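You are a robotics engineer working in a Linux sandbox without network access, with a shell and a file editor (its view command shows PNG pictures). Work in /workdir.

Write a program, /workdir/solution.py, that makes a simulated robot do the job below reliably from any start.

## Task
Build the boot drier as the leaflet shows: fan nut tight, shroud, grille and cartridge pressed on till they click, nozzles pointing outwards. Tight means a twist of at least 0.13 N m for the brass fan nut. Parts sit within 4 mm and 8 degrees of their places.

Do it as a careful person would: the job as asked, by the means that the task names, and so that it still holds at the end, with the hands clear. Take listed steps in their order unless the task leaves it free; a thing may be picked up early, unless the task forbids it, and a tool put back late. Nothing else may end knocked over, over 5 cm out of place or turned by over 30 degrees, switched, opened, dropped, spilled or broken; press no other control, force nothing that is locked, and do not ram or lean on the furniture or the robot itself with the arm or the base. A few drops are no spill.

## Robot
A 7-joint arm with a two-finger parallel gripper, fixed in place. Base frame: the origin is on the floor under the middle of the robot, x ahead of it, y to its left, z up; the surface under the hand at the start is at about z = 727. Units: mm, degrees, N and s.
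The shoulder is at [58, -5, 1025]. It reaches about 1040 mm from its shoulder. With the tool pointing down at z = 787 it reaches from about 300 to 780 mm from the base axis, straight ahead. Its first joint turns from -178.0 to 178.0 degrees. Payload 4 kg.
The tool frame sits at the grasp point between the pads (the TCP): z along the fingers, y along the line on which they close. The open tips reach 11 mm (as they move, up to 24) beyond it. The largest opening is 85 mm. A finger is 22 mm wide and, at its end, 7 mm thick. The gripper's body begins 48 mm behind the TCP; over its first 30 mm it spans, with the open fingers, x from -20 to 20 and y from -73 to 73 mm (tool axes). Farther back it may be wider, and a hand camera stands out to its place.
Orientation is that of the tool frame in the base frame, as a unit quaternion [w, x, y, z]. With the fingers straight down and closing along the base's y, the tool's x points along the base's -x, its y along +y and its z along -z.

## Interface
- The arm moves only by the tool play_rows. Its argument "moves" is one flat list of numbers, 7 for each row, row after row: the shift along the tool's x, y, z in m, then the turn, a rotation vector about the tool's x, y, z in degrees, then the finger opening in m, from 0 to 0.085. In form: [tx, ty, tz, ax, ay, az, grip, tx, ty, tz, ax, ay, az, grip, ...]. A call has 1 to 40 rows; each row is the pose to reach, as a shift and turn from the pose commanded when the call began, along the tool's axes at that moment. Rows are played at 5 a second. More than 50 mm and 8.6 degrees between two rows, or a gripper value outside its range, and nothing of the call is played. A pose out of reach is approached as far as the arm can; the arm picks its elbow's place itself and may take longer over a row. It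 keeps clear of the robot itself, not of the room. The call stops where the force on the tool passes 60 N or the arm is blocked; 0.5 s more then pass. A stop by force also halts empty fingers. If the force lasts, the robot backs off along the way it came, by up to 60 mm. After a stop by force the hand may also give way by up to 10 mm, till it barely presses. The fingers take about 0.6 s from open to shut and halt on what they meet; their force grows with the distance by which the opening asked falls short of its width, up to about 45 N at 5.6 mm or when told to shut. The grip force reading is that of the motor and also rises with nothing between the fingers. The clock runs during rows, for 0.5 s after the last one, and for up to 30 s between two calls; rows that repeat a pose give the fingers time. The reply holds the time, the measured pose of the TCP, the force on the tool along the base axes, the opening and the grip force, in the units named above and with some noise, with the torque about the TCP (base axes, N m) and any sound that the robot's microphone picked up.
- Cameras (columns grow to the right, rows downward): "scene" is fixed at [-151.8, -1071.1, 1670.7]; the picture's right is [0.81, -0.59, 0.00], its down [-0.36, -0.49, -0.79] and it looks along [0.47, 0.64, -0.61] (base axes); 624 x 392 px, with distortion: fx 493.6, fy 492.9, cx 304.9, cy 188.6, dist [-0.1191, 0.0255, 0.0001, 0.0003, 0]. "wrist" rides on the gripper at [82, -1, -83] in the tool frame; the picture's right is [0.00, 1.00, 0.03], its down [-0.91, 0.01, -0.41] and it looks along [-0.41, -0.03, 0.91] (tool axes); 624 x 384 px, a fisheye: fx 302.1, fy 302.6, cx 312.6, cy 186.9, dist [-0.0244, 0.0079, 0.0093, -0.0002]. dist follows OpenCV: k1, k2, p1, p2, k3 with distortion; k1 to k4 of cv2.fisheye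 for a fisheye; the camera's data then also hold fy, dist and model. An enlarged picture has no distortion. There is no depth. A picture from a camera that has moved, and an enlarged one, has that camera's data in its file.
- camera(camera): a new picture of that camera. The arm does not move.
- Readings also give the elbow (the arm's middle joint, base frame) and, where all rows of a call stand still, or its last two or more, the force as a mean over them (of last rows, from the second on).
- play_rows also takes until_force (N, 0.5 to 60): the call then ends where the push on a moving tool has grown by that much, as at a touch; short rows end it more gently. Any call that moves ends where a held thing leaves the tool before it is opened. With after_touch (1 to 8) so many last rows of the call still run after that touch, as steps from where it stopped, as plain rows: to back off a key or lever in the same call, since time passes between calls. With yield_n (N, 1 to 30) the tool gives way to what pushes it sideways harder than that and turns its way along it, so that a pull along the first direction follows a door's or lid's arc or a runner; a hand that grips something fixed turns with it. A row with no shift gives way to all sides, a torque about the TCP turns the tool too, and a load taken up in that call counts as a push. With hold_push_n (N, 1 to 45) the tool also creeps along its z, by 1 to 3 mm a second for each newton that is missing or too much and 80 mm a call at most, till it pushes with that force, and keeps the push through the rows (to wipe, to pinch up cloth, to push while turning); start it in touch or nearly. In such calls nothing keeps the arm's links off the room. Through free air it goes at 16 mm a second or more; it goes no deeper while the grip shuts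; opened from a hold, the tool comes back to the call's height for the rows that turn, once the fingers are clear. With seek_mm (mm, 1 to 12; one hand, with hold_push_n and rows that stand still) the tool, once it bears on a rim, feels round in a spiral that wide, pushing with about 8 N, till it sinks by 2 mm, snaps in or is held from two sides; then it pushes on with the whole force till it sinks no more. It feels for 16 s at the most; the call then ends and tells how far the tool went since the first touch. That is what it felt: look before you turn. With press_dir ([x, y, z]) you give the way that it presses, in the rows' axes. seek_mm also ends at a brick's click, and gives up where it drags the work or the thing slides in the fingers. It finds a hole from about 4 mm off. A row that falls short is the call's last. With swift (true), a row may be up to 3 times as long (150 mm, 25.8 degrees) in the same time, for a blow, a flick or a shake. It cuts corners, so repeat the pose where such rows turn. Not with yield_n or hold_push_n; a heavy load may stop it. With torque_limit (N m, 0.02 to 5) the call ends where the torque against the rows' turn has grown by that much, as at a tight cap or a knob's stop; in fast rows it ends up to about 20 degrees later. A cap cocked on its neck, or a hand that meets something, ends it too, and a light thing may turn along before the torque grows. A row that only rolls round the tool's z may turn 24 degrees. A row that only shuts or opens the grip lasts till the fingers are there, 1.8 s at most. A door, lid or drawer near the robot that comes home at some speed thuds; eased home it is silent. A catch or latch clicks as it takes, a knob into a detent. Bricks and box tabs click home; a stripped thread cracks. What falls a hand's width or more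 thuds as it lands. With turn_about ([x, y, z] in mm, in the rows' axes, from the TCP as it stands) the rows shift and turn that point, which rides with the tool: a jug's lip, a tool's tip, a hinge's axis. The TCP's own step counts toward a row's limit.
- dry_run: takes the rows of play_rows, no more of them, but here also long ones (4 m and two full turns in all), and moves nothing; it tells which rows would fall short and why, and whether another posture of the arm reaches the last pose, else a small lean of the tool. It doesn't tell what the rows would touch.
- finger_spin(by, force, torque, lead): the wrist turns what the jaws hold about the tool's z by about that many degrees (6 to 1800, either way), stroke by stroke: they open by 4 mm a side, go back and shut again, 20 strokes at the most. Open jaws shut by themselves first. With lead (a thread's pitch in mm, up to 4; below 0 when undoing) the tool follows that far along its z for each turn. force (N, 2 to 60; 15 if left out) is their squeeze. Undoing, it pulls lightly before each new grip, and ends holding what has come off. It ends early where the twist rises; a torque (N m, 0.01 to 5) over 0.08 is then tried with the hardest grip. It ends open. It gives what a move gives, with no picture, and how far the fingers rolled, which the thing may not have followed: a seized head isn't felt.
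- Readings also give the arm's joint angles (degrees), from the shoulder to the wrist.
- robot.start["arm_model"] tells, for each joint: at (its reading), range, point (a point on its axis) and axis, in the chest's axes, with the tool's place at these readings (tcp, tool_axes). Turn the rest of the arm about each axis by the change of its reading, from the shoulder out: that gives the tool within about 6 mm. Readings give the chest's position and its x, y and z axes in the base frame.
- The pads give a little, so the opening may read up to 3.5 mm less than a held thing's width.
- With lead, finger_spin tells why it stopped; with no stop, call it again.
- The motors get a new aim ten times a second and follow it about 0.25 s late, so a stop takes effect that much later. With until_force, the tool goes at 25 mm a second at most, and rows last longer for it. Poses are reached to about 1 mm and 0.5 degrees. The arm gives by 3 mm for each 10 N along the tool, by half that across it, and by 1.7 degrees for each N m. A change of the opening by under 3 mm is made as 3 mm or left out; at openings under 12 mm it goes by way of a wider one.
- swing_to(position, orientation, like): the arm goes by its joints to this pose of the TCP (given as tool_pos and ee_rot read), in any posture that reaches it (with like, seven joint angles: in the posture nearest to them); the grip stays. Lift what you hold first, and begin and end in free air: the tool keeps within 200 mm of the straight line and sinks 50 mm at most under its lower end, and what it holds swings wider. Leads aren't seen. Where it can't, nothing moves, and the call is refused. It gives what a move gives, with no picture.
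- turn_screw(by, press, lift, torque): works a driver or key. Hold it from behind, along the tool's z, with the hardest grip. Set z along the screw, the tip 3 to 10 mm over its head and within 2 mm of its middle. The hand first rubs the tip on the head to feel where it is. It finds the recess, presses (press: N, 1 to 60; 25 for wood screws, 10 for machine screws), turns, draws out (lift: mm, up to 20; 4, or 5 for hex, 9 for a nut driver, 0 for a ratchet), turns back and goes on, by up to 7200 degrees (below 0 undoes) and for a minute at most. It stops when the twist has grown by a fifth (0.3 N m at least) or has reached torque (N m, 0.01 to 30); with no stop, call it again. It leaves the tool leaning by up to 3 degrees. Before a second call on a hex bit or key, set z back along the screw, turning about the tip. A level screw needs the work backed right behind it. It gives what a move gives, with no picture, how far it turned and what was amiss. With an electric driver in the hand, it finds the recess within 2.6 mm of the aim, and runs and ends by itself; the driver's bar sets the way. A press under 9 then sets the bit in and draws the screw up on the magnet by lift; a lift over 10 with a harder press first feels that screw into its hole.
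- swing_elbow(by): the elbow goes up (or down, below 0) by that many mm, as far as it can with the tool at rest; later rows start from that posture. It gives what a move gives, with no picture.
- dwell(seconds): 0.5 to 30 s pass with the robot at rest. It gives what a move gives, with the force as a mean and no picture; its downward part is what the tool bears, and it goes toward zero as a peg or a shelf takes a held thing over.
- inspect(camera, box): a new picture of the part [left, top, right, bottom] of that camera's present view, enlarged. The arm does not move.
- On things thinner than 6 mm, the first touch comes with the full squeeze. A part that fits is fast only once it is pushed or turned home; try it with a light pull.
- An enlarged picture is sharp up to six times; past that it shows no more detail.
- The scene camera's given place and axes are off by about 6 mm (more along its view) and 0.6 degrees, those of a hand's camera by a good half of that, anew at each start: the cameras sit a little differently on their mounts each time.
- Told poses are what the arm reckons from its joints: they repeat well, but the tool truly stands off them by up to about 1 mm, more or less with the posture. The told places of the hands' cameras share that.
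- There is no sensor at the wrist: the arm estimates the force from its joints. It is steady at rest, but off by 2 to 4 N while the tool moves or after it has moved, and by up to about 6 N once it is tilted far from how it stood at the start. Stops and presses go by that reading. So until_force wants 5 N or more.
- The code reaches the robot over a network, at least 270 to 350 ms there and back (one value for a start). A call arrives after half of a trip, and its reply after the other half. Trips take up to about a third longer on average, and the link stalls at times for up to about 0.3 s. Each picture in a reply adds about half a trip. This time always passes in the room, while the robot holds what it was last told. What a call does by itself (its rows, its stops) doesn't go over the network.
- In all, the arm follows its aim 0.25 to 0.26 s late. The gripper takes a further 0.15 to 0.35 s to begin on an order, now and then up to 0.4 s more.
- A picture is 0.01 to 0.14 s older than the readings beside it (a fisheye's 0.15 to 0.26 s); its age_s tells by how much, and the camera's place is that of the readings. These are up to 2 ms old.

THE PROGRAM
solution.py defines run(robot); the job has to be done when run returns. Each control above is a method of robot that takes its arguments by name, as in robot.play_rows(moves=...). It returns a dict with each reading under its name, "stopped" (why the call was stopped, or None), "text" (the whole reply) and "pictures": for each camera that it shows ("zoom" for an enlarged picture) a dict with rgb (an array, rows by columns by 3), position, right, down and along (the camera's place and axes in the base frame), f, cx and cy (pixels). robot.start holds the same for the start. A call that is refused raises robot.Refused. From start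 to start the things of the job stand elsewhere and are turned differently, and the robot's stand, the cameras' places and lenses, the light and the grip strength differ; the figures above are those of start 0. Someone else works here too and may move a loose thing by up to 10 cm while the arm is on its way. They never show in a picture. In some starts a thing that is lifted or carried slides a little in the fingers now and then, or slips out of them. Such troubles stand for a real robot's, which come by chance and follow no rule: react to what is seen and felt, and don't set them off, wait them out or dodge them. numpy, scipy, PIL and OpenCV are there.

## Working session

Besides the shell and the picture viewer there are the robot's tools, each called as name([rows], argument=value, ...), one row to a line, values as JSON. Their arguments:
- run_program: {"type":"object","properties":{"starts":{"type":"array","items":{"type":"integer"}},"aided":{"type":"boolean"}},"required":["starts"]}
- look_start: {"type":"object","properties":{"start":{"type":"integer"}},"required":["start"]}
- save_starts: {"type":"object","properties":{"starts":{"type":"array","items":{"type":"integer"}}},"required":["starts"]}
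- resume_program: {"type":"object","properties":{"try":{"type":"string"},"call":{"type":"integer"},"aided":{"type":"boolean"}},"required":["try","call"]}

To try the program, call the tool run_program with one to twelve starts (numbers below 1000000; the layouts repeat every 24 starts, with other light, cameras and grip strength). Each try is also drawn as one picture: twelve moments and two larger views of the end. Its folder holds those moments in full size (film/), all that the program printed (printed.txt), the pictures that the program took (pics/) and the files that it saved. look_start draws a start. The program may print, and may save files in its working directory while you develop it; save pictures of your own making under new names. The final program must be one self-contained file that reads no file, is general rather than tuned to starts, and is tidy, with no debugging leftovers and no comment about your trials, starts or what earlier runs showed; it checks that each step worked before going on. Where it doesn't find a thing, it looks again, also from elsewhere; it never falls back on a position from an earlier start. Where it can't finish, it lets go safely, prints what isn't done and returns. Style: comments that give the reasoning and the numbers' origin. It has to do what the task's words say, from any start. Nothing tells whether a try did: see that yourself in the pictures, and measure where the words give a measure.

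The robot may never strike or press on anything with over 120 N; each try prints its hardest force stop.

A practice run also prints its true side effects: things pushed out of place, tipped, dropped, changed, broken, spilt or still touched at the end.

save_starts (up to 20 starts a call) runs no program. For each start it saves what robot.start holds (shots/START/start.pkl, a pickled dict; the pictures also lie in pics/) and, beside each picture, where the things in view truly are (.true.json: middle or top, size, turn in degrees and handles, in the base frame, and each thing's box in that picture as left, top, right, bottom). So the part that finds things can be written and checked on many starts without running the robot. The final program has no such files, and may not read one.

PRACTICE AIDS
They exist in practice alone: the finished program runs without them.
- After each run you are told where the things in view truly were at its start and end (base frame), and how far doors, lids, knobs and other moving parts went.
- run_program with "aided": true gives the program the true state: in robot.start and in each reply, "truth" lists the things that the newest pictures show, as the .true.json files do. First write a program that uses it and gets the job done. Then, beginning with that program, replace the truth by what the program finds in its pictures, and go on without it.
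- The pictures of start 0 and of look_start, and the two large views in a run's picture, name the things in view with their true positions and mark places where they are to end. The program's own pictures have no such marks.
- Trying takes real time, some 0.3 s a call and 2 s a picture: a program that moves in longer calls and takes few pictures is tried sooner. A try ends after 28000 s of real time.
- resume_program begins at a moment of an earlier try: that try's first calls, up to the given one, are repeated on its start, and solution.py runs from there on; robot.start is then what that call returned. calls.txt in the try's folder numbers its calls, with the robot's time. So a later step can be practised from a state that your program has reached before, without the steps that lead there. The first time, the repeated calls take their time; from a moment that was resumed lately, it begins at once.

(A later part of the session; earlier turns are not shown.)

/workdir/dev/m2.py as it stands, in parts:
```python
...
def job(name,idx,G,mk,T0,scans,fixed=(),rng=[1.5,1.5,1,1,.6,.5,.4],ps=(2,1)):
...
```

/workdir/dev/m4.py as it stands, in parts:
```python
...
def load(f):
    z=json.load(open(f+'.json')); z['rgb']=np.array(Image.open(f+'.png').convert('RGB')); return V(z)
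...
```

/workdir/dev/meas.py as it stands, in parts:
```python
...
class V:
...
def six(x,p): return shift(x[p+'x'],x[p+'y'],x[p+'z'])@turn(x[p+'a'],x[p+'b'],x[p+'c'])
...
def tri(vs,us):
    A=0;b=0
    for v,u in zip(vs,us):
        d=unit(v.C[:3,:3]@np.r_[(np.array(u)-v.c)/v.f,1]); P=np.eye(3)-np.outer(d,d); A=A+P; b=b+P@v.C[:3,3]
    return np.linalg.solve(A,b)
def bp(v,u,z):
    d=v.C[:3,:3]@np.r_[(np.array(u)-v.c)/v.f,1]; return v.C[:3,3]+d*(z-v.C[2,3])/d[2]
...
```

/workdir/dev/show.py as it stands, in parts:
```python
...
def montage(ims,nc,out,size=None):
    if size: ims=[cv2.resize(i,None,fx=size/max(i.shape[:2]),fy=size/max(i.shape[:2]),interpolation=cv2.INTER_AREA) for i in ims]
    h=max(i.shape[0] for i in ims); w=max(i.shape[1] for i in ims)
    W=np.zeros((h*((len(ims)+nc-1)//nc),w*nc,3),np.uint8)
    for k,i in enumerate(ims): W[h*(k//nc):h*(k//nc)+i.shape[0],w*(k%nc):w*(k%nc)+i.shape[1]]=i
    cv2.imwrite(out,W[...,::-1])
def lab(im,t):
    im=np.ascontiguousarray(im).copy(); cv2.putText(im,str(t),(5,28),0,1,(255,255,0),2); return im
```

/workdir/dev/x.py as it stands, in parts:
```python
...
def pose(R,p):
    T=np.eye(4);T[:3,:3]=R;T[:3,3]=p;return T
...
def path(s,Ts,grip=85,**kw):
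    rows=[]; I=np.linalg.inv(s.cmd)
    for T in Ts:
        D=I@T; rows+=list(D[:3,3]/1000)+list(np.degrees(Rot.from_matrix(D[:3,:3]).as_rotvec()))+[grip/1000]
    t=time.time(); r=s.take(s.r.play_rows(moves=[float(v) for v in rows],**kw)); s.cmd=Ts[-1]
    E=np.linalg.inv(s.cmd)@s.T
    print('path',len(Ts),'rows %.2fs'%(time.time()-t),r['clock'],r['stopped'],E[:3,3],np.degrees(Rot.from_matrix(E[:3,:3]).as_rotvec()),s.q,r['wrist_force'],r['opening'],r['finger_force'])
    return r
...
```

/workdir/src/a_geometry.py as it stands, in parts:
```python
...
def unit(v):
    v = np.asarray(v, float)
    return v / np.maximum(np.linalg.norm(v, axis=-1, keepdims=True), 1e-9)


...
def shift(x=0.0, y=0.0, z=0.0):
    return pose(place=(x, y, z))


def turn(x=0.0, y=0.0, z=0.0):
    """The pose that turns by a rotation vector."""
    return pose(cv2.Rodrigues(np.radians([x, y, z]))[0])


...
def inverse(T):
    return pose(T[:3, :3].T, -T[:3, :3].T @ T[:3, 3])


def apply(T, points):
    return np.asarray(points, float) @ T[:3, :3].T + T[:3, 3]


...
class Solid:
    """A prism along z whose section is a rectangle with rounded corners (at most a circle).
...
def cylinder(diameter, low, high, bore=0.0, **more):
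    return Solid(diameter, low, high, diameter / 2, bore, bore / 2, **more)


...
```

```bash
cd /workdir && cat dev/x.py dev/meas.py dev/data.py dev/show.py && cat solution.py
```

```text
import numpy as np, time, pickle, cv2
from scipy.spatial.transform import Rotation as Rot
np.set_printoptions(precision=2,suppress=True,linewidth=150)
def rot(v): return Rot.from_rotvec(np.radians(v)).as_matrix()
def pose(R,p):
    T=np.eye(4);T[:3,:3]=R;T[:3,3]=p;return T
def down(p,yaw,tilt=0):
    # tool x towards yaw; tilt>0: fingers lean towards +x (camera goes up)
    return pose(rot([0,0,yaw])@np.diag([1.,-1,-1])@rot([0,tilt,0]),p)
class X:
    def __init__(s,robot):
        s.r=robot; s.take(robot.start); s.cmd=s.T.copy(); s.log=[]
        w=robot.start['pictures']['wrist']; s.w=w
        s.cam=np.linalg.inv(s.T)@pose(np.c_[w['right'],w['down'],w['along']],w['position'])
    def take(s,r):
        s.last=r
        if 'tool_pos' in r:
            s.T=pose(Rot.from_quat(r['ee_rot'],scalar_first=True).as_matrix(),r['tool_pos']); s.q=r['joint angles']
        return r
    def go(s,T,grip=85,step=45,**kw):
        D=np.linalg.inv(s.cmd)@T; rv=np.degrees(Rot.from_matrix(D[:3,:3]).as_rotvec())
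        n=int(max(1,np.ceil(np.linalg.norm(D[:3,3])/step),np.ceil(np.linalg.norm(rv)/8)))
        rows=[]
        for i in range(1,n+1): rows+=list(D[:3,3]*i/n/1000)+list(rv*i/n)+[grip/1000]
        t=time.time(); r=s.take(s.r.play_rows(moves=[float(v) for v in rows],**kw)); s.cmd=T
        E=np.linalg.inv(T)@s.T
        print('go',n,'rows %.2fs'%(time.time()-t),r['clock'],r['stopped'],E[:3,3],np.degrees(Rot.from_matrix(E[:3,:3]).as_rotvec()),s.q,r['wrist_force'],list(r['pictures']))
        return r
    def swing(s,T,like=None):
        t=time.time()
        kw={} if like is None else dict(like=like)
        r=s.take(s.r.swing_to(position=list(map(float,T[:3,3])),orientation=list(map(float,Rot.from_matrix(T[:3,:3]).as_quat(scalar_first=True))),**kw)); s.cmd=T
        E=np.linalg.inv(T)@s.T
        print('swing %.2fs'%(time.time()-t),r['clock'],r['stopped'],E[:3,3],np.degrees(Rot.from_matrix(E[:3,:3]).as_rotvec()),s.q,r['wrist_force'])
        return r
    def zoom(s,p,half,tag=''):
        C=s.T@s.cam; c=np.linalg.inv(C)@np.r_[p,1]; w=s.w
        K=np.array([[w['f'],0,w['cx']],[0,w['fy'],w['cy']],[0,0,1]])
        u=cv2.fisheye.projectPoints(c[None,None,:3],np.zeros(3),np.zeros(3),K,np.array(w['dist']))[0].ravel()
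        h=w['f']*half/np.linalg.norm(c[:3])
        box=[int(max(0,u[0]-h*1.62)),int(max(0,u[1]-h)),int(min(624,u[0]+h*1.62)),int(min(384,u[1]+h))]
        t=time.time(); r=s.r.inspect(camera='wrist',box=box)
        z=r['pictures']['zoom']
        print('zoom %.2fs'%(time.time()-t),box,r['text'],z['f'],z['cx'],z['cy'],z['rgb'].shape,C[:3,:3].T@z['along'])
        s.log.append((tag,s.T.copy(),s.cmd.copy(),z)); return z
    def pic(s,tag=''):
        t=time.time(); r=s.r.camera(camera='wrist'); print('pic %.2fs'%(time.time()-t),r.keys())
        s.log.append((tag,s.T.copy(),s.cmd.copy(),r['pictures']['wrist']))
    def look(s,p,dist,yaw,elev):
        # camera looks at p from azimuth yaw, elev degrees off vertical
        T=down([0,0,0],yaw,25-elev); C=T@s.cam
        T[:3,3]=np.array(p)-C[:3,2]*dist-C[:3,3]+C[:3,1]*dist*0.15
        return T
    def save(s): pickle.dump(s.log,open('log.pkl','wb'))
SH=np.array([60,0,1024.8]); UA,FA,HA=420.8,314.4,309.5
def Rz(a): return rot([0,0,a])
def Ry(a): return rot([0,a,0])
def ik(T):
    W=T[:3,3]-HA*T[:3,2]-SH; d=np.linalg.norm(W)
    q1=np.arctan2(W[1],W[0]); q4=np.arccos(np.clip((d*d-UA*UA-FA*FA)/(2*UA*FA),-1,1))
    q2=np.arctan2(np.hypot(W[0],W[1]),W[2])-np.arctan2(FA*np.sin(q4),UA+FA*np.cos(q4))
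    q1,q2,q4=np.degrees([q1,q2,q4])
    M=(Rz(q1)@Ry(q2+q4)).T@T[:3,:3]@Rz(180)
    return np.array([q1,q2,0,q4,-np.degrees(np.arctan2(M[1,2],M[0,2])),np.degrees(np.arccos(M[2,2])),-np.degrees(np.arctan2(M[2,1],-M[2,0]))])
def fk(q):
    A=Rz(q[0])@Ry(q[1]); B=A@Rz(-q[2])@Ry(q[3]); C=B@Rz(-q[4])@Ry(q[5])@Rz(180-q[6])
    return pose(C,SH+UA*A[:,2]+FA*B[:,2]+HA*C[:,2])
def ok(q): return q[3]>12 and q[3]<140 and 15<q[5]<112 and abs(q[4])<150 and abs(q[6])<168
def path(s,Ts,grip=85,**kw):
    rows=[]; I=np.linalg.inv(s.cmd)
    for T in Ts:
        D=I@T; rows+=list(D[:3,3]/1000)+list(np.degrees(Rot.from_matrix(D[:3,:3]).as_rotvec()))+[grip/1000]
    t=time.time(); r=s.take(s.r.play_rows(moves=[float(v) for v in rows],**kw)); s.cmd=Ts[-1]
    E=np.linalg.inv(s.cmd)@s.T
    print('path',len(Ts),'rows %.2fs'%(time.time()-t),r['clock'],r['stopped'],E[:3,3],np.degrees(Rot.from_matrix(E[:3,:3]).as_rotvec()),s.q,r['wrist_force'],r['opening'],r['finger_force'])
    return r
def travel(s,T,grip=85):
    a=ik(s.cmd); a[6]+=360*np.round((s.q[6]-a[6])/360); b=ik(T)
    if not ok(b): print('not ok',b); return False
    for n in range(1,41):
        Ts=[fk(a+(b-a)*i/n) for i in range(n+1)]
        if all(np.linalg.norm(A[:3,3]-B[:3,3])<48 and np.degrees(Rot.from_matrix(A[:3,:3].T@B[:3,:3]).magnitude())<8.4 for A,B in zip(Ts,Ts[1:])): break
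    print('plan',b); path(s,Ts[1:],grip); return True
X.path=path; X.travel=travel
def zoom(s,p,half,tag=''):
    C=s.T@s.cam; c=np.linalg.inv(C)@np.r_[p,1]; w=s.w
    K=np.array([[w['f'],0,w['cx']],[0,w['fy'],w['cy']],[0,0,1]])
    u=cv2.fisheye.projectPoints(c[None,None,:3],np.zeros(3),np.zeros(3),K,np.array(w['dist']))[0].ravel()
    h=w['f']*half/np.linalg.norm(c[:3])
    box=[int(max(0,u[0]-h)),int(max(0,u[1]-h)),int(min(624,u[0]+h)),int(min(384,u[1]+h))]
    r=s.r.inspect(camera='wrist',box=box)
    z=r['pictures']['zoom']
    print('zoom',tag,box,z['f'],z['cx'],z['cy'],z['rgb'].shape)
    s.log.append((tag,s.T.copy(),s.cmd.copy(),z)); return z
X.zoom=zoom
def say(s,r,tag=''):
    t=[l for l in r['text'].split('\n') if not l.startswith(('clock','tool_pos','ee_rot','wrist_force','ft_t','opening','finger_f','joint','elbow','chest'))]
    print('  >',tag,r['clock'],r['tool_pos'],'F',r['wrist_force'],'M',r['ft_torque'],'op',r['opening'],r['finger_force'],r['stopped'],t,[k for k in r if k not in ('stopped','text','clock','tool_pos','ee_rot','wrist_force','ft_torque','opening','finger_force','joint angles','elbow','chest position','chest axes','pictures','taken')])
    return r
def line(s,T,grip,step=20,hold=0,tag='',**kw):
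    D=np.linalg.inv(s.cmd)@T; rv=np.degrees(Rot.from_matrix(D[:3,:3]).as_rotvec())
    n=int(max(1,np.ceil(np.linalg.norm(D[:3,3])/step),np.ceil(np.linalg.norm(rv)/8))); rows=[]
    for i in list(range(1,n+1))+[n]*hold: rows+=list(D[:3,3]*i/n/1000)+list(rv*i/n)+[grip/1000]
    r=s.take(s.r.play_rows(moves=[float(v) for v in rows],**kw)); s.cmd=s.T.copy() if (r['stopped'] or 'hold_push_n' in kw) else T
    return say(s,r,tag)
def aim(x,eye,p,yaw):
    along=np.array(p,float)-eye; along/=np.linalg.norm(along)
    up=np.array([np.cos(np.radians(yaw)),np.sin(np.radians(yaw)),0]); right=np.cross(along,up); right/=np.linalg.norm(right)
    return pose(np.c_[right,np.cross(along,right),along],eye)@np.linalg.inv(x.cam)
def szoom(s,p,half,tag='scene'):
    w=s.r.start['pictures']['scene']; c=np.c_[w['right'],w['down'],w['along']].T@(np.array(p)-w['position'])
    K=np.array([[w['f'],0,w['cx']],[0,w['fy'],w['cy']],[0,0,1]])
    u=cv2.projectPoints(c[None,None],np.zeros(3),np.zeros(3),K,np.array(w['dist']))[0].ravel(); h=w['f']*half/c[2]
    box=[int(max(0,u[0]-h*1.6)),int(max(0,u[1]-h)),int(min(624,u[0]+h*1.6)),int(min(392,u[1]+h))]
    s.log.append((tag,s.T.copy(),s.last['opening'],s.r.inspect(camera='scene',box=box)['pictures']['zoom']))
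X.say=say; X.line=line; X.aim=aim; X.szoom=szoom
import sys; sys.path.insert(0,'/workdir/dev'); 
exec(open('/workdir/src/a_geometry.py').read())
from show import *
from scipy.optimize import least_squares
from scipy.spatial import cKDTree
np.set_printoptions(precision=2,suppress=True,linewidth=170)
class V:
    def __init__(s,z,T=None):
        A=np.c_[z['right'],z['down'],z['along']]; u,_,vt=np.linalg.svd(A)
        s.C0=pose(u@vt,z['position']); s.C=s.C0.copy(); s.f=z['f']; s.k=np.ones(2); s.c=np.array([z['cx'],z['cy']]); s.rgb=z['rgb']; s.T=T
        s.im=cv2.GaussianBlur(z['rgb'].astype(np.float32),(0,0),0.8); s.off=np.zeros(2)
    def proj(s,p):
        c=apply(inverse(s.C),p); return c[...,:2]/c[...,2:]*s.f*s.k+s.c+s.off
    def cont(s,shape,T):
        p,t=shape.contour(apply(inverse(T),s.C[:3,3])); p=apply(T,p); t=t@T[:3,:3].T
        u=s.proj(p); d=unit(s.proj(p+t*0.1)-u); return u,np.c_[-d[:,1],d[:,0]]
    def search(s,u,n,R,thr=2.0):
        h,w=s.im.shape[:2]
        k=np.arange(-R-1,R+1.01,0.5); t=np.c_[n[:,1],-n[:,0]]
        pr=0
        for a in (-2,0,2):
            g=(u[:,None]+n[:,None]*k[None,:,None]+a*t[:,None]).astype(np.float32)
            pr=pr+cv2.remap(s.im,g[...,0],g[...,1],cv2.INTER_LINEAR,borderMode=cv2.BORDER_REPLICATE)/3
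        G=np.linalg.norm(pr[:,2:]-pr[:,:-2],axis=2); k=k[1:-1]
        pk=(G[:,1:-1]>=G[:,2:])&(G[:,1:-1]>G[:,:-2])
        sc=np.where(pk,np.sqrt(G[:,1:-1])*np.exp(-0.7*(k[1:-1]/R)**2),0); j=sc.argmax(1)+1; i=np.arange(len(u))
        a,b,c=G[i,j-1],G[i,j],G[i,j+1]; off=k[j]+0.25*(c-a)/np.maximum(2*b-a-c,1e-6)
        ok=(b>thr)&(sc.max(1)>0)&(u>3).all(1)&(u<[w-4,h-4]).all(1)
        return (u+n*off[:,None])[ok],n[ok]
    def draw(s,items):
        im=cv2.resize(s.rgb,None,fx=2,fy=2,interpolation=cv2.INTER_CUBIC)
        for shape,T in items:
            for p in s.cont(shape,T)[0]: cv2.circle(im,tuple(np.round((p*2+.5)*8).astype(int).tolist()),14,(255,0,0),-1,cv2.LINE_AA,3)
        return im
def bundle(build,x0,sig,views,ranges,verbose=True):
    """build(dict)->sets cameras, returns per-view list of (shape,T)"""
    keys=[k for k in x0 if sig.get(k,sig['*'])>0]; x=dict(x0); S=np.array([sig.get(k,sig['*']) for k in keys])
    for R in ranges:
        items=build(x); obs=[]
        for v,it in zip(views,items):
            u,n=map(np.vstack,zip(*[v.cont(*a) for a in it])); mm=np.linalg.norm(apply(it[0][1],it[0][0].middle)-v.C[:3,3])/v.f
            obs.append(v.search(u,n,max(1.5,R/mm))+(mm,))
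        def res(x):
            out=[]
            for v,it,(o,on,mm) in zip(views,build(x),obs):
                u,n=map(np.vstack,zip(*[v.cont(*a) for a in it]))
                j=cKDTree(np.c_[u,n*8/mm]).query(np.c_[o,on*8/mm])[1]
                out.append(np.sum((o-u[j])*unit(n[j]+on),1)*mm)
            bundle.per=[np.round(np.median(np.abs(a)),2) for a in out]
            return np.concatenate(out)
        mm=np.concatenate([np.full(len(o[0]),o[2]) for o in obs])
        r=res(x); J=[]
        for k in keys:
            J.append(np.clip((res({**x,k:x[k]+0.01})-r)/0.01,-1e9,1e9))
        J=np.array(J).T; bad=(np.abs(J)>12).any(1); d=np.zeros(len(keys)); s0=np.hypot(0.08,0.3*mm)
        for _ in range(10):
            e=r+J@d; w=(~bad)/(1+(e/np.maximum(R/4,s0))**2)**2/s0**2/10
            H=J.T@(J*w[:,None])+np.diag(1/S**2)
            d=-np.linalg.solve(H,J.T@(w*r)+np.array([x[k]-x0[k] for k in keys])/S**2)
        for k,a in zip(keys,d): x[k]+=a
    build(x)
    if verbose:
        print('n',len(r),'med %.3f'%np.median(np.abs(e)))
        print(', '.join('%s=%.2f(%.2f)'%(k,x[k],s) for k,s in zip(keys,np.sqrt(np.diag(np.linalg.inv(H)))) if not k.startswith('_')))
    return x
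def six(x,p): return shift(x[p+'x'],x[p+'y'],x[p+'z'])@turn(x[p+'a'],x[p+'b'],x[p+'c'])
def z6(p): return {p+k:0. for k in 'xyzabc'}
def s6(p,a,b): return {p+k:(a if k in 'xyz' else b) for k in 'xyzabc'}
def tri(vs,us):
    A=0;b=0
    for v,u in zip(vs,us):
        d=unit(v.C[:3,:3]@np.r_[(np.array(u)-v.c)/v.f,1]); P=np.eye(3)-np.outer(d,d); A=A+P; b=b+P@v.C[:3,3]
    return np.linalg.solve(A,b)
def bp(v,u,z):
    d=v.C[:3,:3]@np.r_[(np.array(u)-v.c)/v.f,1]; return v.C[:3,3]+d*(z-v.C[2,3])/d[2]
def energy(build,x,views):
    tot=0;cnt=0
    for v,it in zip(views,build(x)):
        u,n=map(np.vstack,zip(*[v.cont(*a) for a in it])); h,w=v.im.shape[:2]
        ok=(u>3).all(1)&(u<[w-4,h-4]).all(1); u,n=u[ok],n[ok]
        if not len(u): continue
        g=np.stack([u-n*1.2,u+n*1.2],1).astype(np.float32); p=cv2.remap(v.im,g[...,0],g[...,1],cv2.INTER_LINEAR)
        tot+=np.sqrt(np.linalg.norm(p[:,0]-p[:,1],axis=1)).sum(); cnt+=len(u)
    return tot/cnt
def scan(build,x,views,keys,R=3,st=0.25):
    x=dict(x)
    for k in keys:
        ds=np.arange(-R,R+1e-6,st); e=[energy(build,{**x,k:x[k]+d},views) for d in ds]; x[k]+=ds[np.argmax(e)]
    print('scan',', '.join('%s=%.2f'%(k,x[k]) for k in keys))
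    return x
import pickle,glob
def folder(s): return glob.glob('/workdir/runs/00[78]_start%d'%s)[0]
def log(s): return pickle.load(open(folder(s)+'/log.pkl','rb'))
def start(s): return pickle.load(open(folder(s)+'/start.pkl','rb'))
def truth(s):
    out={}
    for ts in [start(s)['truth']]+[l[3]['truth'] or [] for l in log(s)]:
        for t in ts:
            if not any(k[0]==t['name'] and max(abs(a-b) for a,b in zip(k[1],t['centre']))<15 for k in out): out[t['name'],tuple(t['centre'])]=t
    return list(out.values())
import pickle,sys,cv2,numpy as np
def montage(ims,nc,out,size=None):
    if size: ims=[cv2.resize(i,None,fx=size/max(i.shape[:2]),fy=size/max(i.shape[:2]),interpolation=cv2.INTER_AREA) for i in ims]
    h=max(i.shape[0] for i in ims); w=max(i.shape[1] for i in ims)
    W=np.zeros((h*((len(ims)+nc-1)//nc),w*nc,3),np.uint8)
    for k,i in enumerate(ims): W[h*(k//nc):h*(k//nc)+i.shape[0],w*(k%nc):w*(k%nc)+i.shape[1]]=i
    cv2.imwrite(out,W[...,::-1])
def lab(im,t):
    im=np.ascontiguousarray(im).copy(); cv2.putText(im,str(t),(5,28),0,1,(255,255,0),2); return im
import sys; sys.path.insert(0,'/workdir/dev')
from x import *
import contextlib
def run(robot):
 x=X(robot)
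 with contextlib.redirect_stdout(open('out.txt','w')):
  try:
    P=np.array([450,-450,1150.]); v=P-robot.start['pictures']['scene']['position']; v/=np.linalg.norm(v)
    z=np.cross(v,[0,0,1]); z/=np.linalg.norm(z); d=np.cross(v,z); z=z*np.cos(.5)+d*np.sin(.5)
    T=pose(np.c_[v,np.cross(z,v),z],P); x.swing(T,like=list(map(float,ik(T))))
    for g in (85,60,30,0):
        x.line(T,g,hold=3); x.szoom(P-z*70,130,'gx'); x.zoom(P,75,'gw')
    T=T@pose(Rz(90),[0,0,0])
    if T[2,0]<0: T=T@pose(Rz(180),[0,0,0])
    x.swing(T,like=list(map(float,ik(T)))); x.szoom(P-z*140,170,'gy')
    T=down([450,-400,1000],-160,0); x.swing(T,like=list(map(float,ik(T)))); x.line(T,85)
    for tag,p,h,eyes in (('nozzle',[343,-449,756],68,((0,0,260),(-150,60,210),(120,100,210),(-30,-150,210))),('cart',[435,-578,752],32,((-20,30,240),(-160,40,190),(100,110,230),(-110,-80,200))),('grille',[576,-586,750],42,((-60,60,240),(-190,-10,190),(-10,150,230)))):
        for e in eyes:
            c=[(abs(ik(T)[6]-x.q[6])-300*(-T[2,2]),i,T) for i,T in enumerate([x.aim(np.add(p,e),p,yaw) for yaw in range(0,360,20)]) if ok(ik(T)) and T[2,3]>880]
            if c and x.travel(min(c)[2]): x.take(robot.dwell(seconds=.5)); x.zoom(p,h,tag)
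    x.travel(down([430,-300,1000],-60))
    B=pose(Rz(-95.1),[601.6,-201.4,739.3]); S=(B@[0,28,0,1])[:3]; Z=739.3
    def pick(p,z,op,yaw):
        x.travel(down([p[0],p[1],930],yaw),op); x.line(down([p[0],p[1],z],yaw),op,30,2,'down'); x.line(x.cmd,0,tag='shut'); x.line(down([p[0],p[1],930],yaw),0,30,2,'up'); x.zoom(x.T[:3,3]-[0,0,20],60,'held')
    def over(z,yaw=0):
        x.travel(down([S[0],S[1],940],yaw),0); x.line(down([S[0],S[1],z],yaw),0,20,3,'over'); x.say(x.take(robot.dwell(seconds=1)),'dwell'); x.zoom(x.T[:3,3]-[0,0,35],60,'over')
    pick([409,-133.2],Z+25,62,0)
    over(Z+96+25+4)
    x.line(down([S[0],S[1],Z+60+25-3],0),0,3,0,'insert',until_force=8); x.szoom(S+[0,0,80],60)
    x.line(x.cmd,0,hold=3,tag='still')
    x.line(x.cmd,0,hold=3,tag='seek',hold_push_n=10,seek_mm=3); x.szoom(S+[0,0,80],60)
    x.line(x.cmd,0,hold=3,tag='still')
    x.line(x.cmd,62,tag='open'); x.line(down([S[0],S[1],930],0),62,30,2); x.zoom(S+[0,0,80],50,'after')
    pick([476.6,-161.7],Z+28,34,40)
    over(Z+96+28+4)
    x.line(down([S[0],S[1],Z+86+28],0),0,1.5,0,'insert',until_force=6); x.szoom(S+[0,0,80],60)
    x.line(x.cmd,0,hold=3,tag='still')
    for i in range(3):
        r=x.say(x.take(robot.finger_spin(by=1800,force=15,torque=0.2,lead=1)),'spin'); x.cmd=x.T.copy(); print(x.q); x.szoom(S+[0,0,80],60)
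    x.line(down([S[0],S[1],930],0),34,30,2); x.zoom(S+[0,0,80],50,'after')
  finally: x.save(); sys.stdout.flush()
```

View /workdir/start0/pics/000_scene.png

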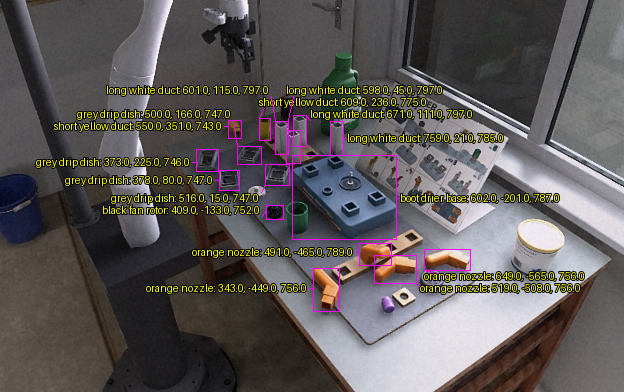

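```bash
cd /workdir && ls v | head -80; cat > /tmp/a.py <<'E'
import sys; sys.path.insert(0,'dev')
from show import *; from data import *
L=pickle.load(open('runs/009_start0/log.pkl','rb'))
montage([lab(L[i][3]['rgb'],i) for i in range(9,20)],4,'v/a.png',480)
ims=[]
for s in (24,25): ims+=[lab(l[3]['rgb'],s) for l in log(s)[:6]]
montage(ims,3,'v/b.png',560)
E
python3 /tmp/a.py; cat dev/m2.py; cat dev/m5.py
```

```text
a.png
b.png
scene_0.png
scene_12.png
scene_18.png
scene_6.png
wrist_0.png
wrist_12.png
wrist_18.png
wrist_6.png
from meas import *
import functools
L=pickle.load(open('/workdir/runs/006_start0/log.pkl','rb')); W=[V(l[3],l[1]) for l in L]
h=pickle.load(open('m1.pkl','rb')); h['hz']=-6.5; h['hy']=-1.6
for v in W: v.C0=v.C0@six(h,'h'); v.C=v.C0.copy(); v.off=np.array([-.4,-.47])
def job(name,idx,G,mk,T0,scans,fixed=(),rng=[1.5,1.5,1,1,.6,.5,.4],ps=(2,1)):
    @functools.lru_cache(4)
    def shp(t): return Shape(mk(dict(zip(G,t))),2)
    def build(x):
        s=shp(tuple(x[k] for k in G))
        for i in idx: W[i].C=W[i].C0@six(x,'_%d'%i)
        return [[(s,T0@six(x,'P'))] for i in idx]
    x={**G,**z6('P')}; sig={'*':3,**s6('P',*ps)}
    for k in fixed: sig[k]=0
    for i in idx: x.update(z6('_%d'%i)); sig.update(s6('_%d'%i,.3,0))
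    vs=[W[i] for i in idx]; print('==',name)
    for sc in scans: x=scan(build,x,vs,sc)
    x=bundle(build,x,sig,vs,rng); it=build(x)
    return [v.draw(it[0]) for v in vs]
def px(i,u):
    k=i-19; return (np.array(u)-[270*(k%7),270*(k//7)])*624/270
def tr(*a): return tri([W[i] for i,u in a],[px(i,u) for i,u in a])
if __name__=='__main__':
  print('rotor hub',tr((19,(136,169)),(21,(675,174)),(22,(944,144))),'rim',tr((19,(138,145)),(21,(676,149)),(22,(944,146))))
  print('shroud',tr((23,(1209,191)),(25,(1760,178)),(24,(1476,169))))
  print('filter knob',tr((26,(127,447)),(28,(686,436)),(29,(954,418))),'rim',tr((26,(128,422)),(28,(685,411)),(29,(955,418))))
  print('nut',tr((30,(1168,428)),(32,(1801,433)),(33,(158,725))))
  print('dish',tr((34,(408,686)),(36,(947,688)),(37,(1214,686))),tr((34,(405,685)),(36,(945,686)),(37,(1214,686))))
  print('cart',bp(W[45],px(45,(1463,935)),752),bp(W[45],px(45,(1543,985)),752),'grille',bp(W[46],px(46,(1766,982)),760))
from meas import *
L=pickle.load(open('/workdir/runs/009_start0/log.pkl','rb')); W=[V(l[3],l[1]) for l in L]
def rect(v,T,x0,x1,y0,y1,k=4):
    X,Y=np.meshgrid(np.arange(x0,x1,1/k),np.arange(y1,y0,-1/k)); u=v.proj(apply(T,np.dstack([X,Y,0*X]))).astype(np.float32)
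    im=cv2.remap(v.rgb,u[...,0],u[...,1],cv2.INTER_CUBIC); im=(255*(im/255)**0.55).astype(np.uint8)
    for a in range(x0,x1,10):
        for b in range(y0,y1,10): cv2.circle(im,(int((a-x0)*k),int((y1-b)*k)),4 if a==b==0 else 2 if a%50==b%50==0 else 1,(255,0,0),-1)
    return im
if __name__=='__main__':
    A=pose(np.c_[[0,1,0],[0,0,1],[1,0,0]]); Bm=pose(np.c_[[1,0,0],[0,0,1],[0,-1,0]])
    o=[rect(W[i],W[i].T@A,-80,80,-180,40,3) for i in (0,4,6)]+[rect(W[8],W[8].T@Bm,-110,140,-290,40,2)]
    cv2.imwrite('/workdir/v/a.png',np.hstack(o)[...,::-1])
```

View /workdir/v/a.png

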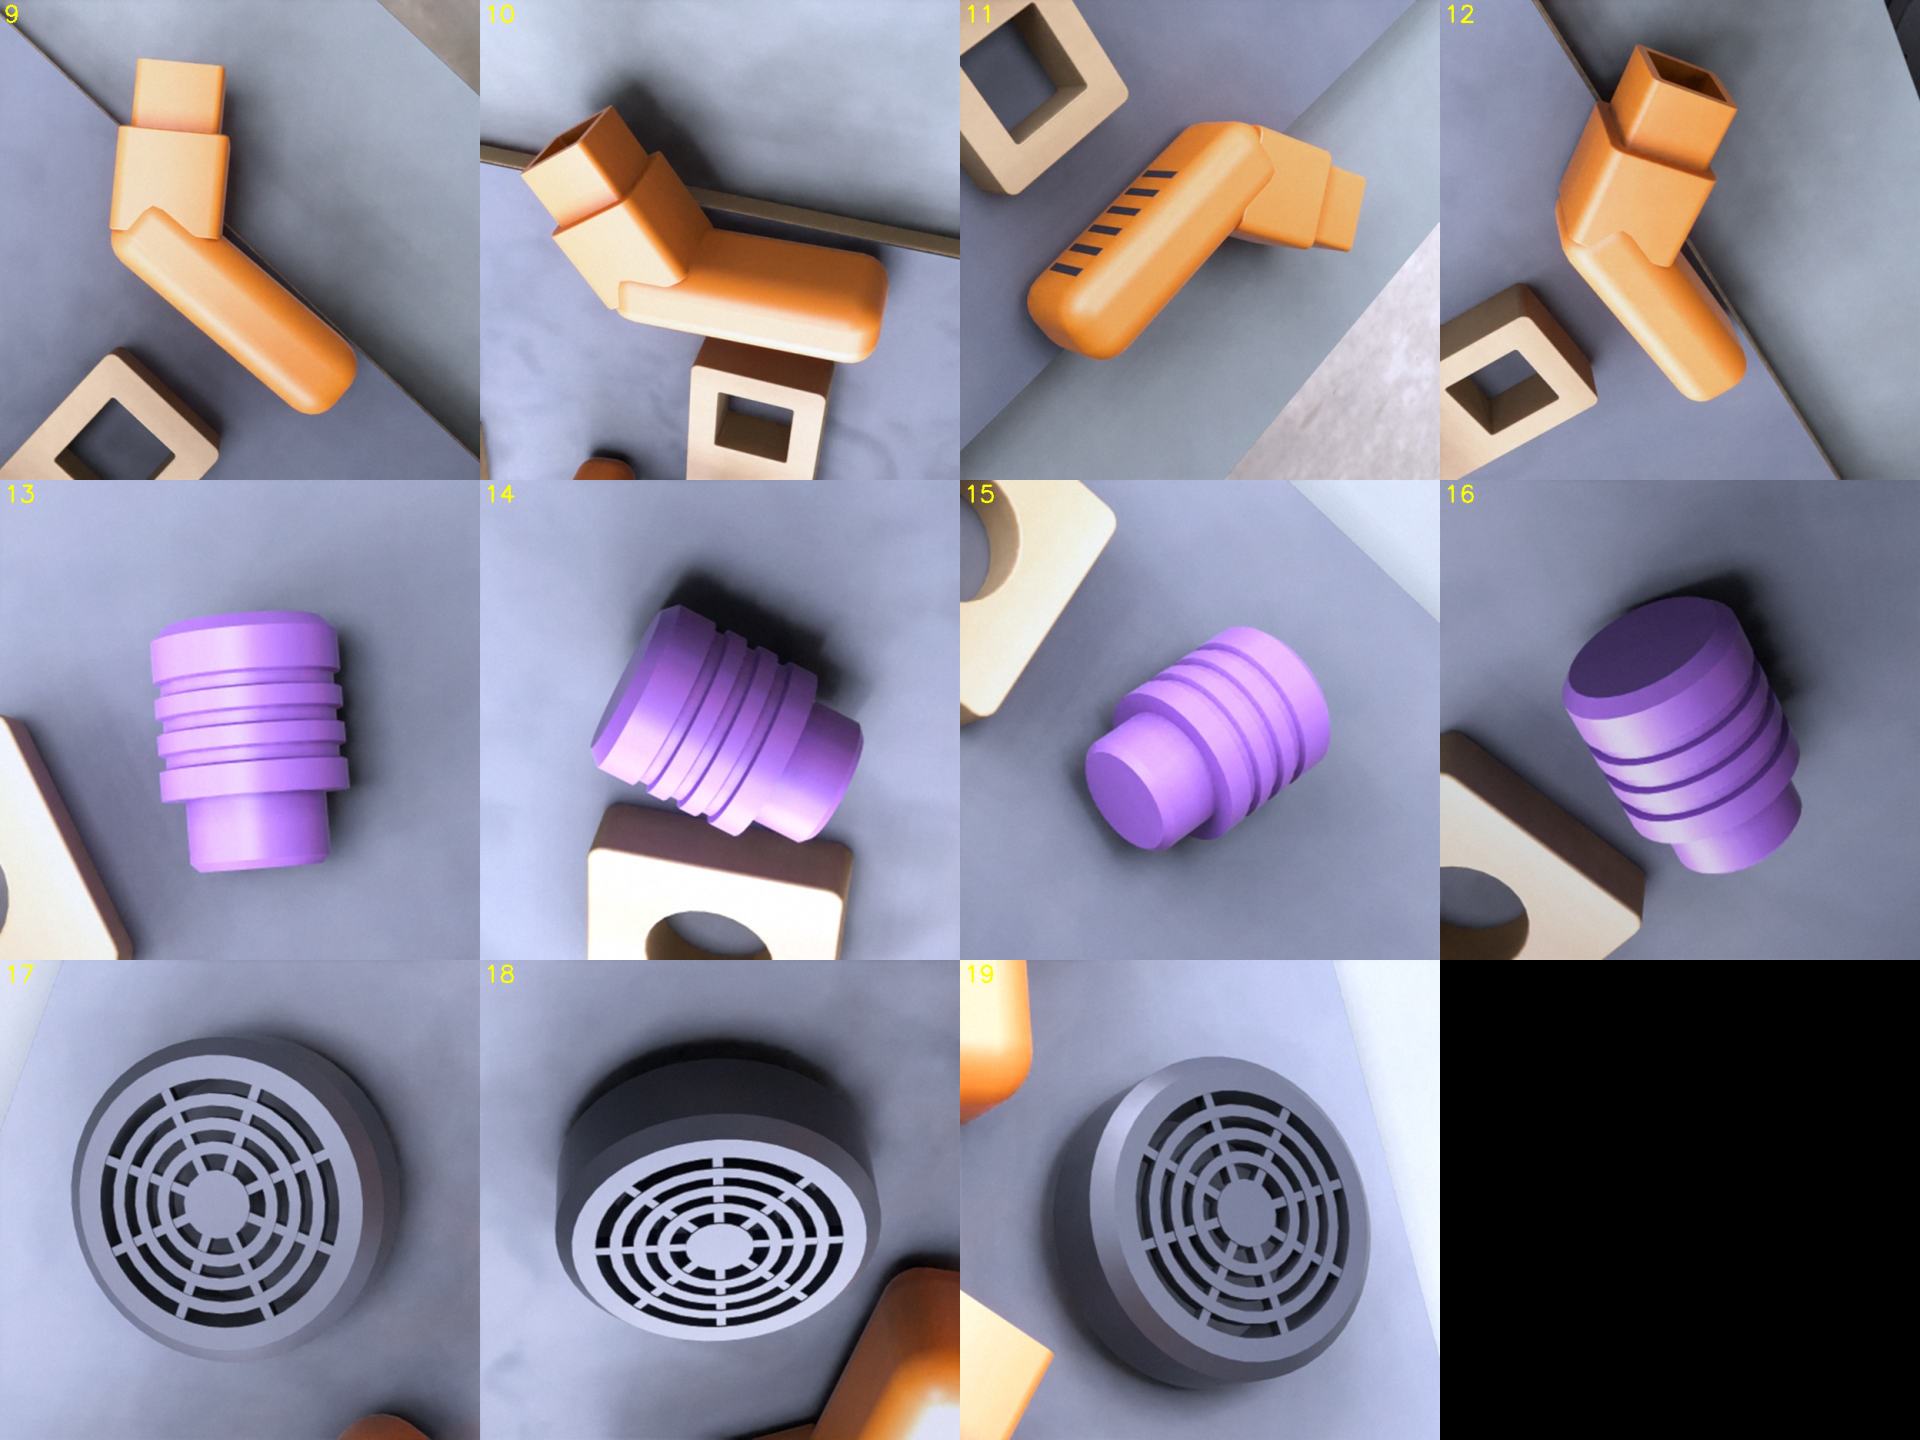

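View /workdir/v/b.png

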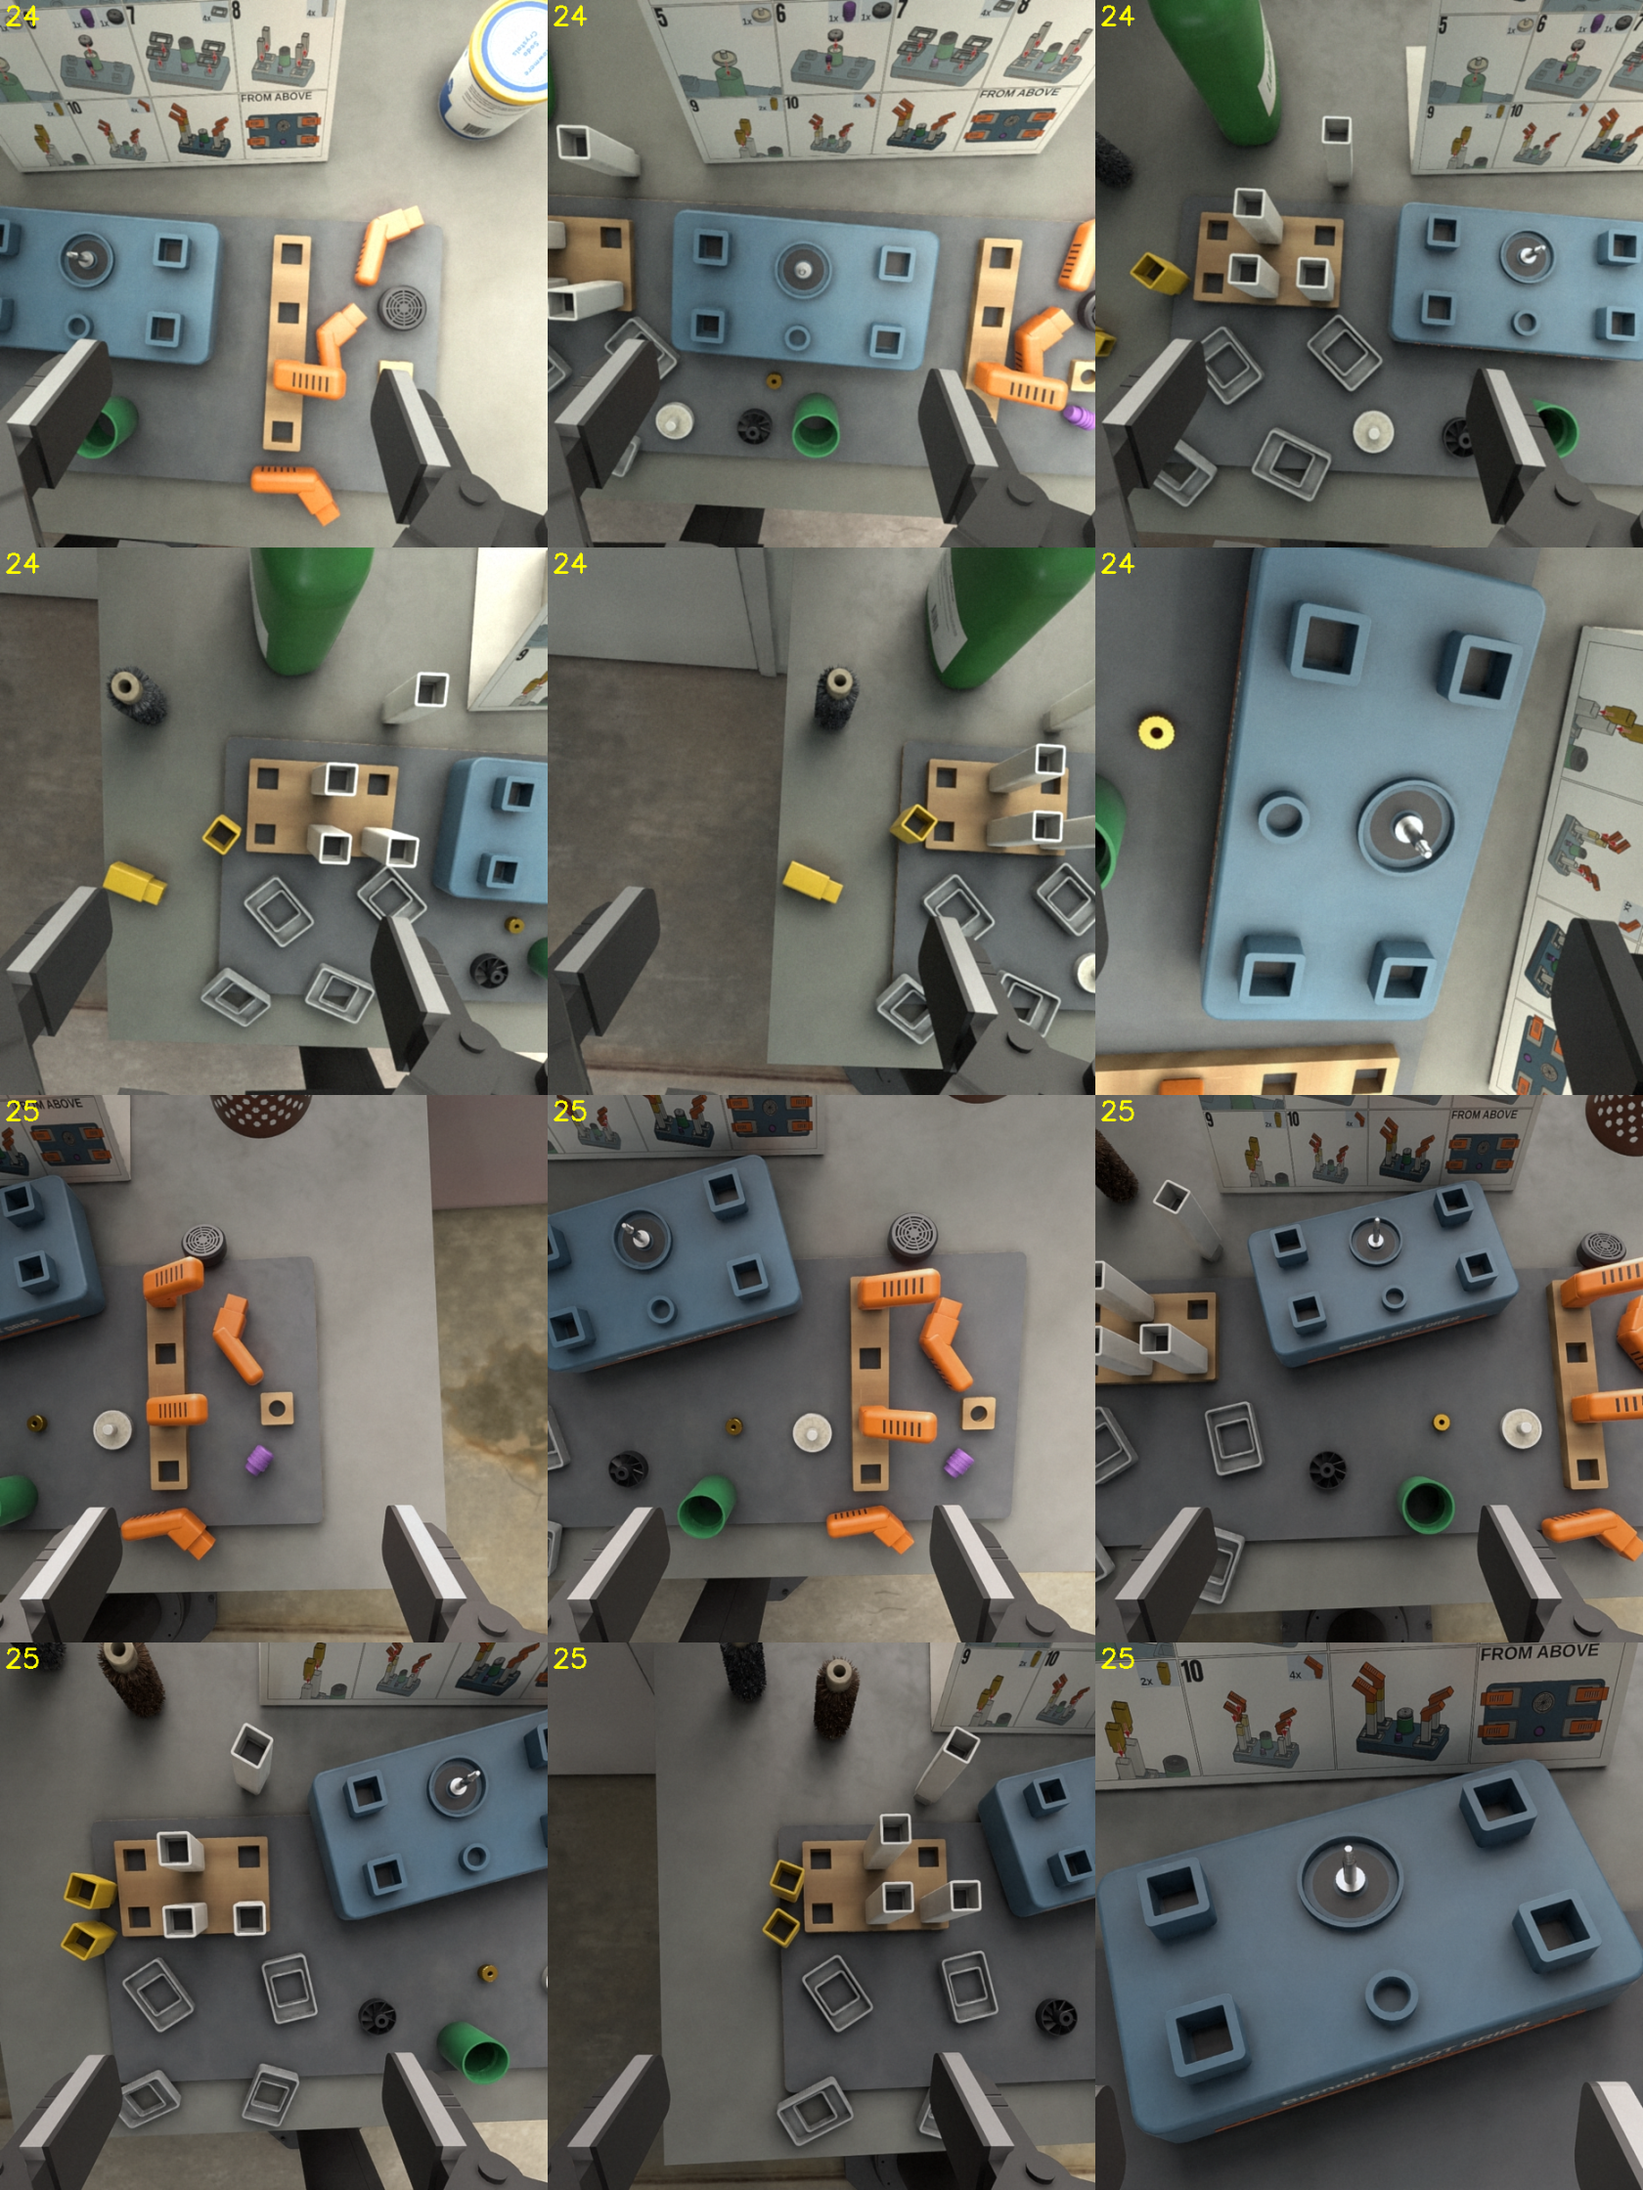

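```bash
cd /workdir/dev && cat > m6.py <<'E'
import m2
from m2 import *
L=pickle.load(open('/workdir/runs/009_start0/log.pkl','rb')); W=[V(l[3],l[1]) for l in L]
for v in W: v.C0=v.C0@six(h,'h'); v.C=v.C0.copy(); v.off=np.array([-.4,-.47])
m2.W=W
def px(i,u):
    k=i-9; return (np.array(u)-[480*(k%4),480*(k//4)])*624/480
def tr(*a): return tri([W[i] for i,u in a],[px(i,u) for i,u in a])
import json
print([t for t in json.load(open('/workdir/shots/0/pics/000_scene.true.json')) if 'nozzle' in str(t)][:4] if 0 else '')
a=bp(W[9],px(9,(182,62)),768.7); b=bp(W[9],px(9,(166,233)),772); c=bp(W[9],px(9,(338,396)),756.3)
print(a,b,c)
z=unit((b-a)*[1,1,0]); x=(c-a)*[1,1,0]; x=unit(x-z*(x@z)); T0=pose(np.c_[x,np.cross(z,x),z],[a[0],a[1],756.3]); print(apply(inverse(T0),[bp(W[9],px(9,u),756.3) for u in ((338,396),(125,262),(295,408),(235,235),(350,350),(112,240))]))
def noz(g): return [Solid(g['sp'],0,g['sl'],2,g['sb'],0.5,rims='BSb'),Solid(g['w'],g['sl'],g['h'],g['r'],rims='TBS'),Solid((g['t'],g['ww']),g['l0'],g['l1'],g['rr'],frame=shift(z=g['z0'])@turn(y=g['ang']),soft=True)]
o=job('nozzle',[9,10,11,12],dict(sp=25,sl=20,sb=20.5,w=32,h=50,r=2,t=24,ww=34,l0=-10,l1=76,rr=8,z0=50,ang=54),noz,T0,[['Px','Pz','Pb','z0','ang','l1','t']],rng=[3,2,1.5,1.5,1,1,.6,.5,.4])
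top=tr((14,(632,677)),(16,(1643,647))); bot=bp(W[15],px(15,(1124,801)),753.3); print(top,bot,np.linalg.norm(top-bot))
z=unit(top-bot); x=unit(np.cross(z,UP)); T0=pose(np.c_[x,np.cross(z,x),z],bot)
def cart(g): return [cylinder(g['d0'],0,2,rims='B'),cylinder(g['d1'],g['c0'],g['z1'],rims='BS'),cylinder(g['d2'],g['z1'],g['z2'],rims='TBS'),cylinder(g['d3'],g['z2'],g['z3'],rims='T')]
o+=job('cart',[13,14,15,16],dict(d0=18,d1=20.5,c0=1.2,z1=11,d2=28,z2=35,d3=24,z3=37),cart,T0,[['Px','Pz','z1','z2','z3']])
top=tr((17,(216,1204)),(18,(719,1246)),(19,(1246,1213))); print(top)
def gr(g): return [cylinder(g['d'],g['z0'],g['z1'],rims='TBS'),cylinder(g['dt'],-3,0,g['b'],rims='Tt'),cylinder(g['hub'],-3,0,rims='T')]
o+=job('grille',[17,18,19],dict(d=58,z0=-16,z1=-3,dt=52,b=43,hub=12),gr,pose(place=top),[['d','z0','z1','dt','b','z0']])
montage(o,4,'../v/a.png',480)
E
python3 m6.py
```

```text
[ 313.21 -496.29  768.7 ] [ 354.07 -467.68  772.  ] [ 359.24 -396.64  756.3 ]
[[ 55.22   0.    94.87]
 [-13.07   0.    59.85]
 [ 42.48   0.    99.67]
 [ 19.63   0.    48.7 ]
 [ 57.63   0.    80.57]
 [-17.61   0.    53.51]]
== nozzle
scan Px=-0.50, Pz=0.50, Pb=-1.25, z0=50.25, ang=54.25, l1=74.00, t=24.50
n 867 med 0.032
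sp=25.54(0.07), sl=20.32(0.06), sb=19.79(0.20), w=31.88(0.11), h=49.88(0.11), r=3.20(0.25), t=25.11(0.11), ww=34.44(1.15), l0=-10.69(0.66), l1=72.06(0.20), rr=9.35(0.89), z0=52.55(0.11), ang=54.98(0.12), Px=-0.31(0.16), Py=0.27(0.29), Pz=0.40(0.16), Pa=0.04(0.09), Pb=-0.41(0.08), Pc=0.12(0.13)
[ 427.64 -590.89  751.14] [ 442.17 -560.57  753.3 ] 33.68806498271107
== cart
scan Px=1.50, Pz=-1.50, z1=11.00, z2=33.00, z3=36.00
n 425 med 0.087
d0=19.27(0.32), d1=21.26(0.14), c0=1.18(0.11), z1=11.40(0.11), d2=27.91(0.11), z2=33.25(0.11), d3=23.99(0.21), z3=35.31(0.11), Px=1.13(0.18), Py=1.22(0.33), Pz=-0.86(0.18), Pa=3.00(0.22), Pb=-0.38(0.16), Pc=0.00(1.00)
[ 573.45 -586.86  761.95]
== grille
scan d=58.25, z0=-16.75, z1=-2.75, dt=52.00, b=44.00, z0=-16.75
n 913 med 0.020
d=58.03(0.10), z0=-17.08(0.10), z1=-3.03(0.06), dt=52.04(0.10), b=43.87(0.09), hub=12.00(0.09), Px=0.02(0.22), Py=0.19(0.21), Pz=0.35(0.38), Pa=-0.06(0.09), Pb=0.06(0.10), Pc=0.00(0.93)
```

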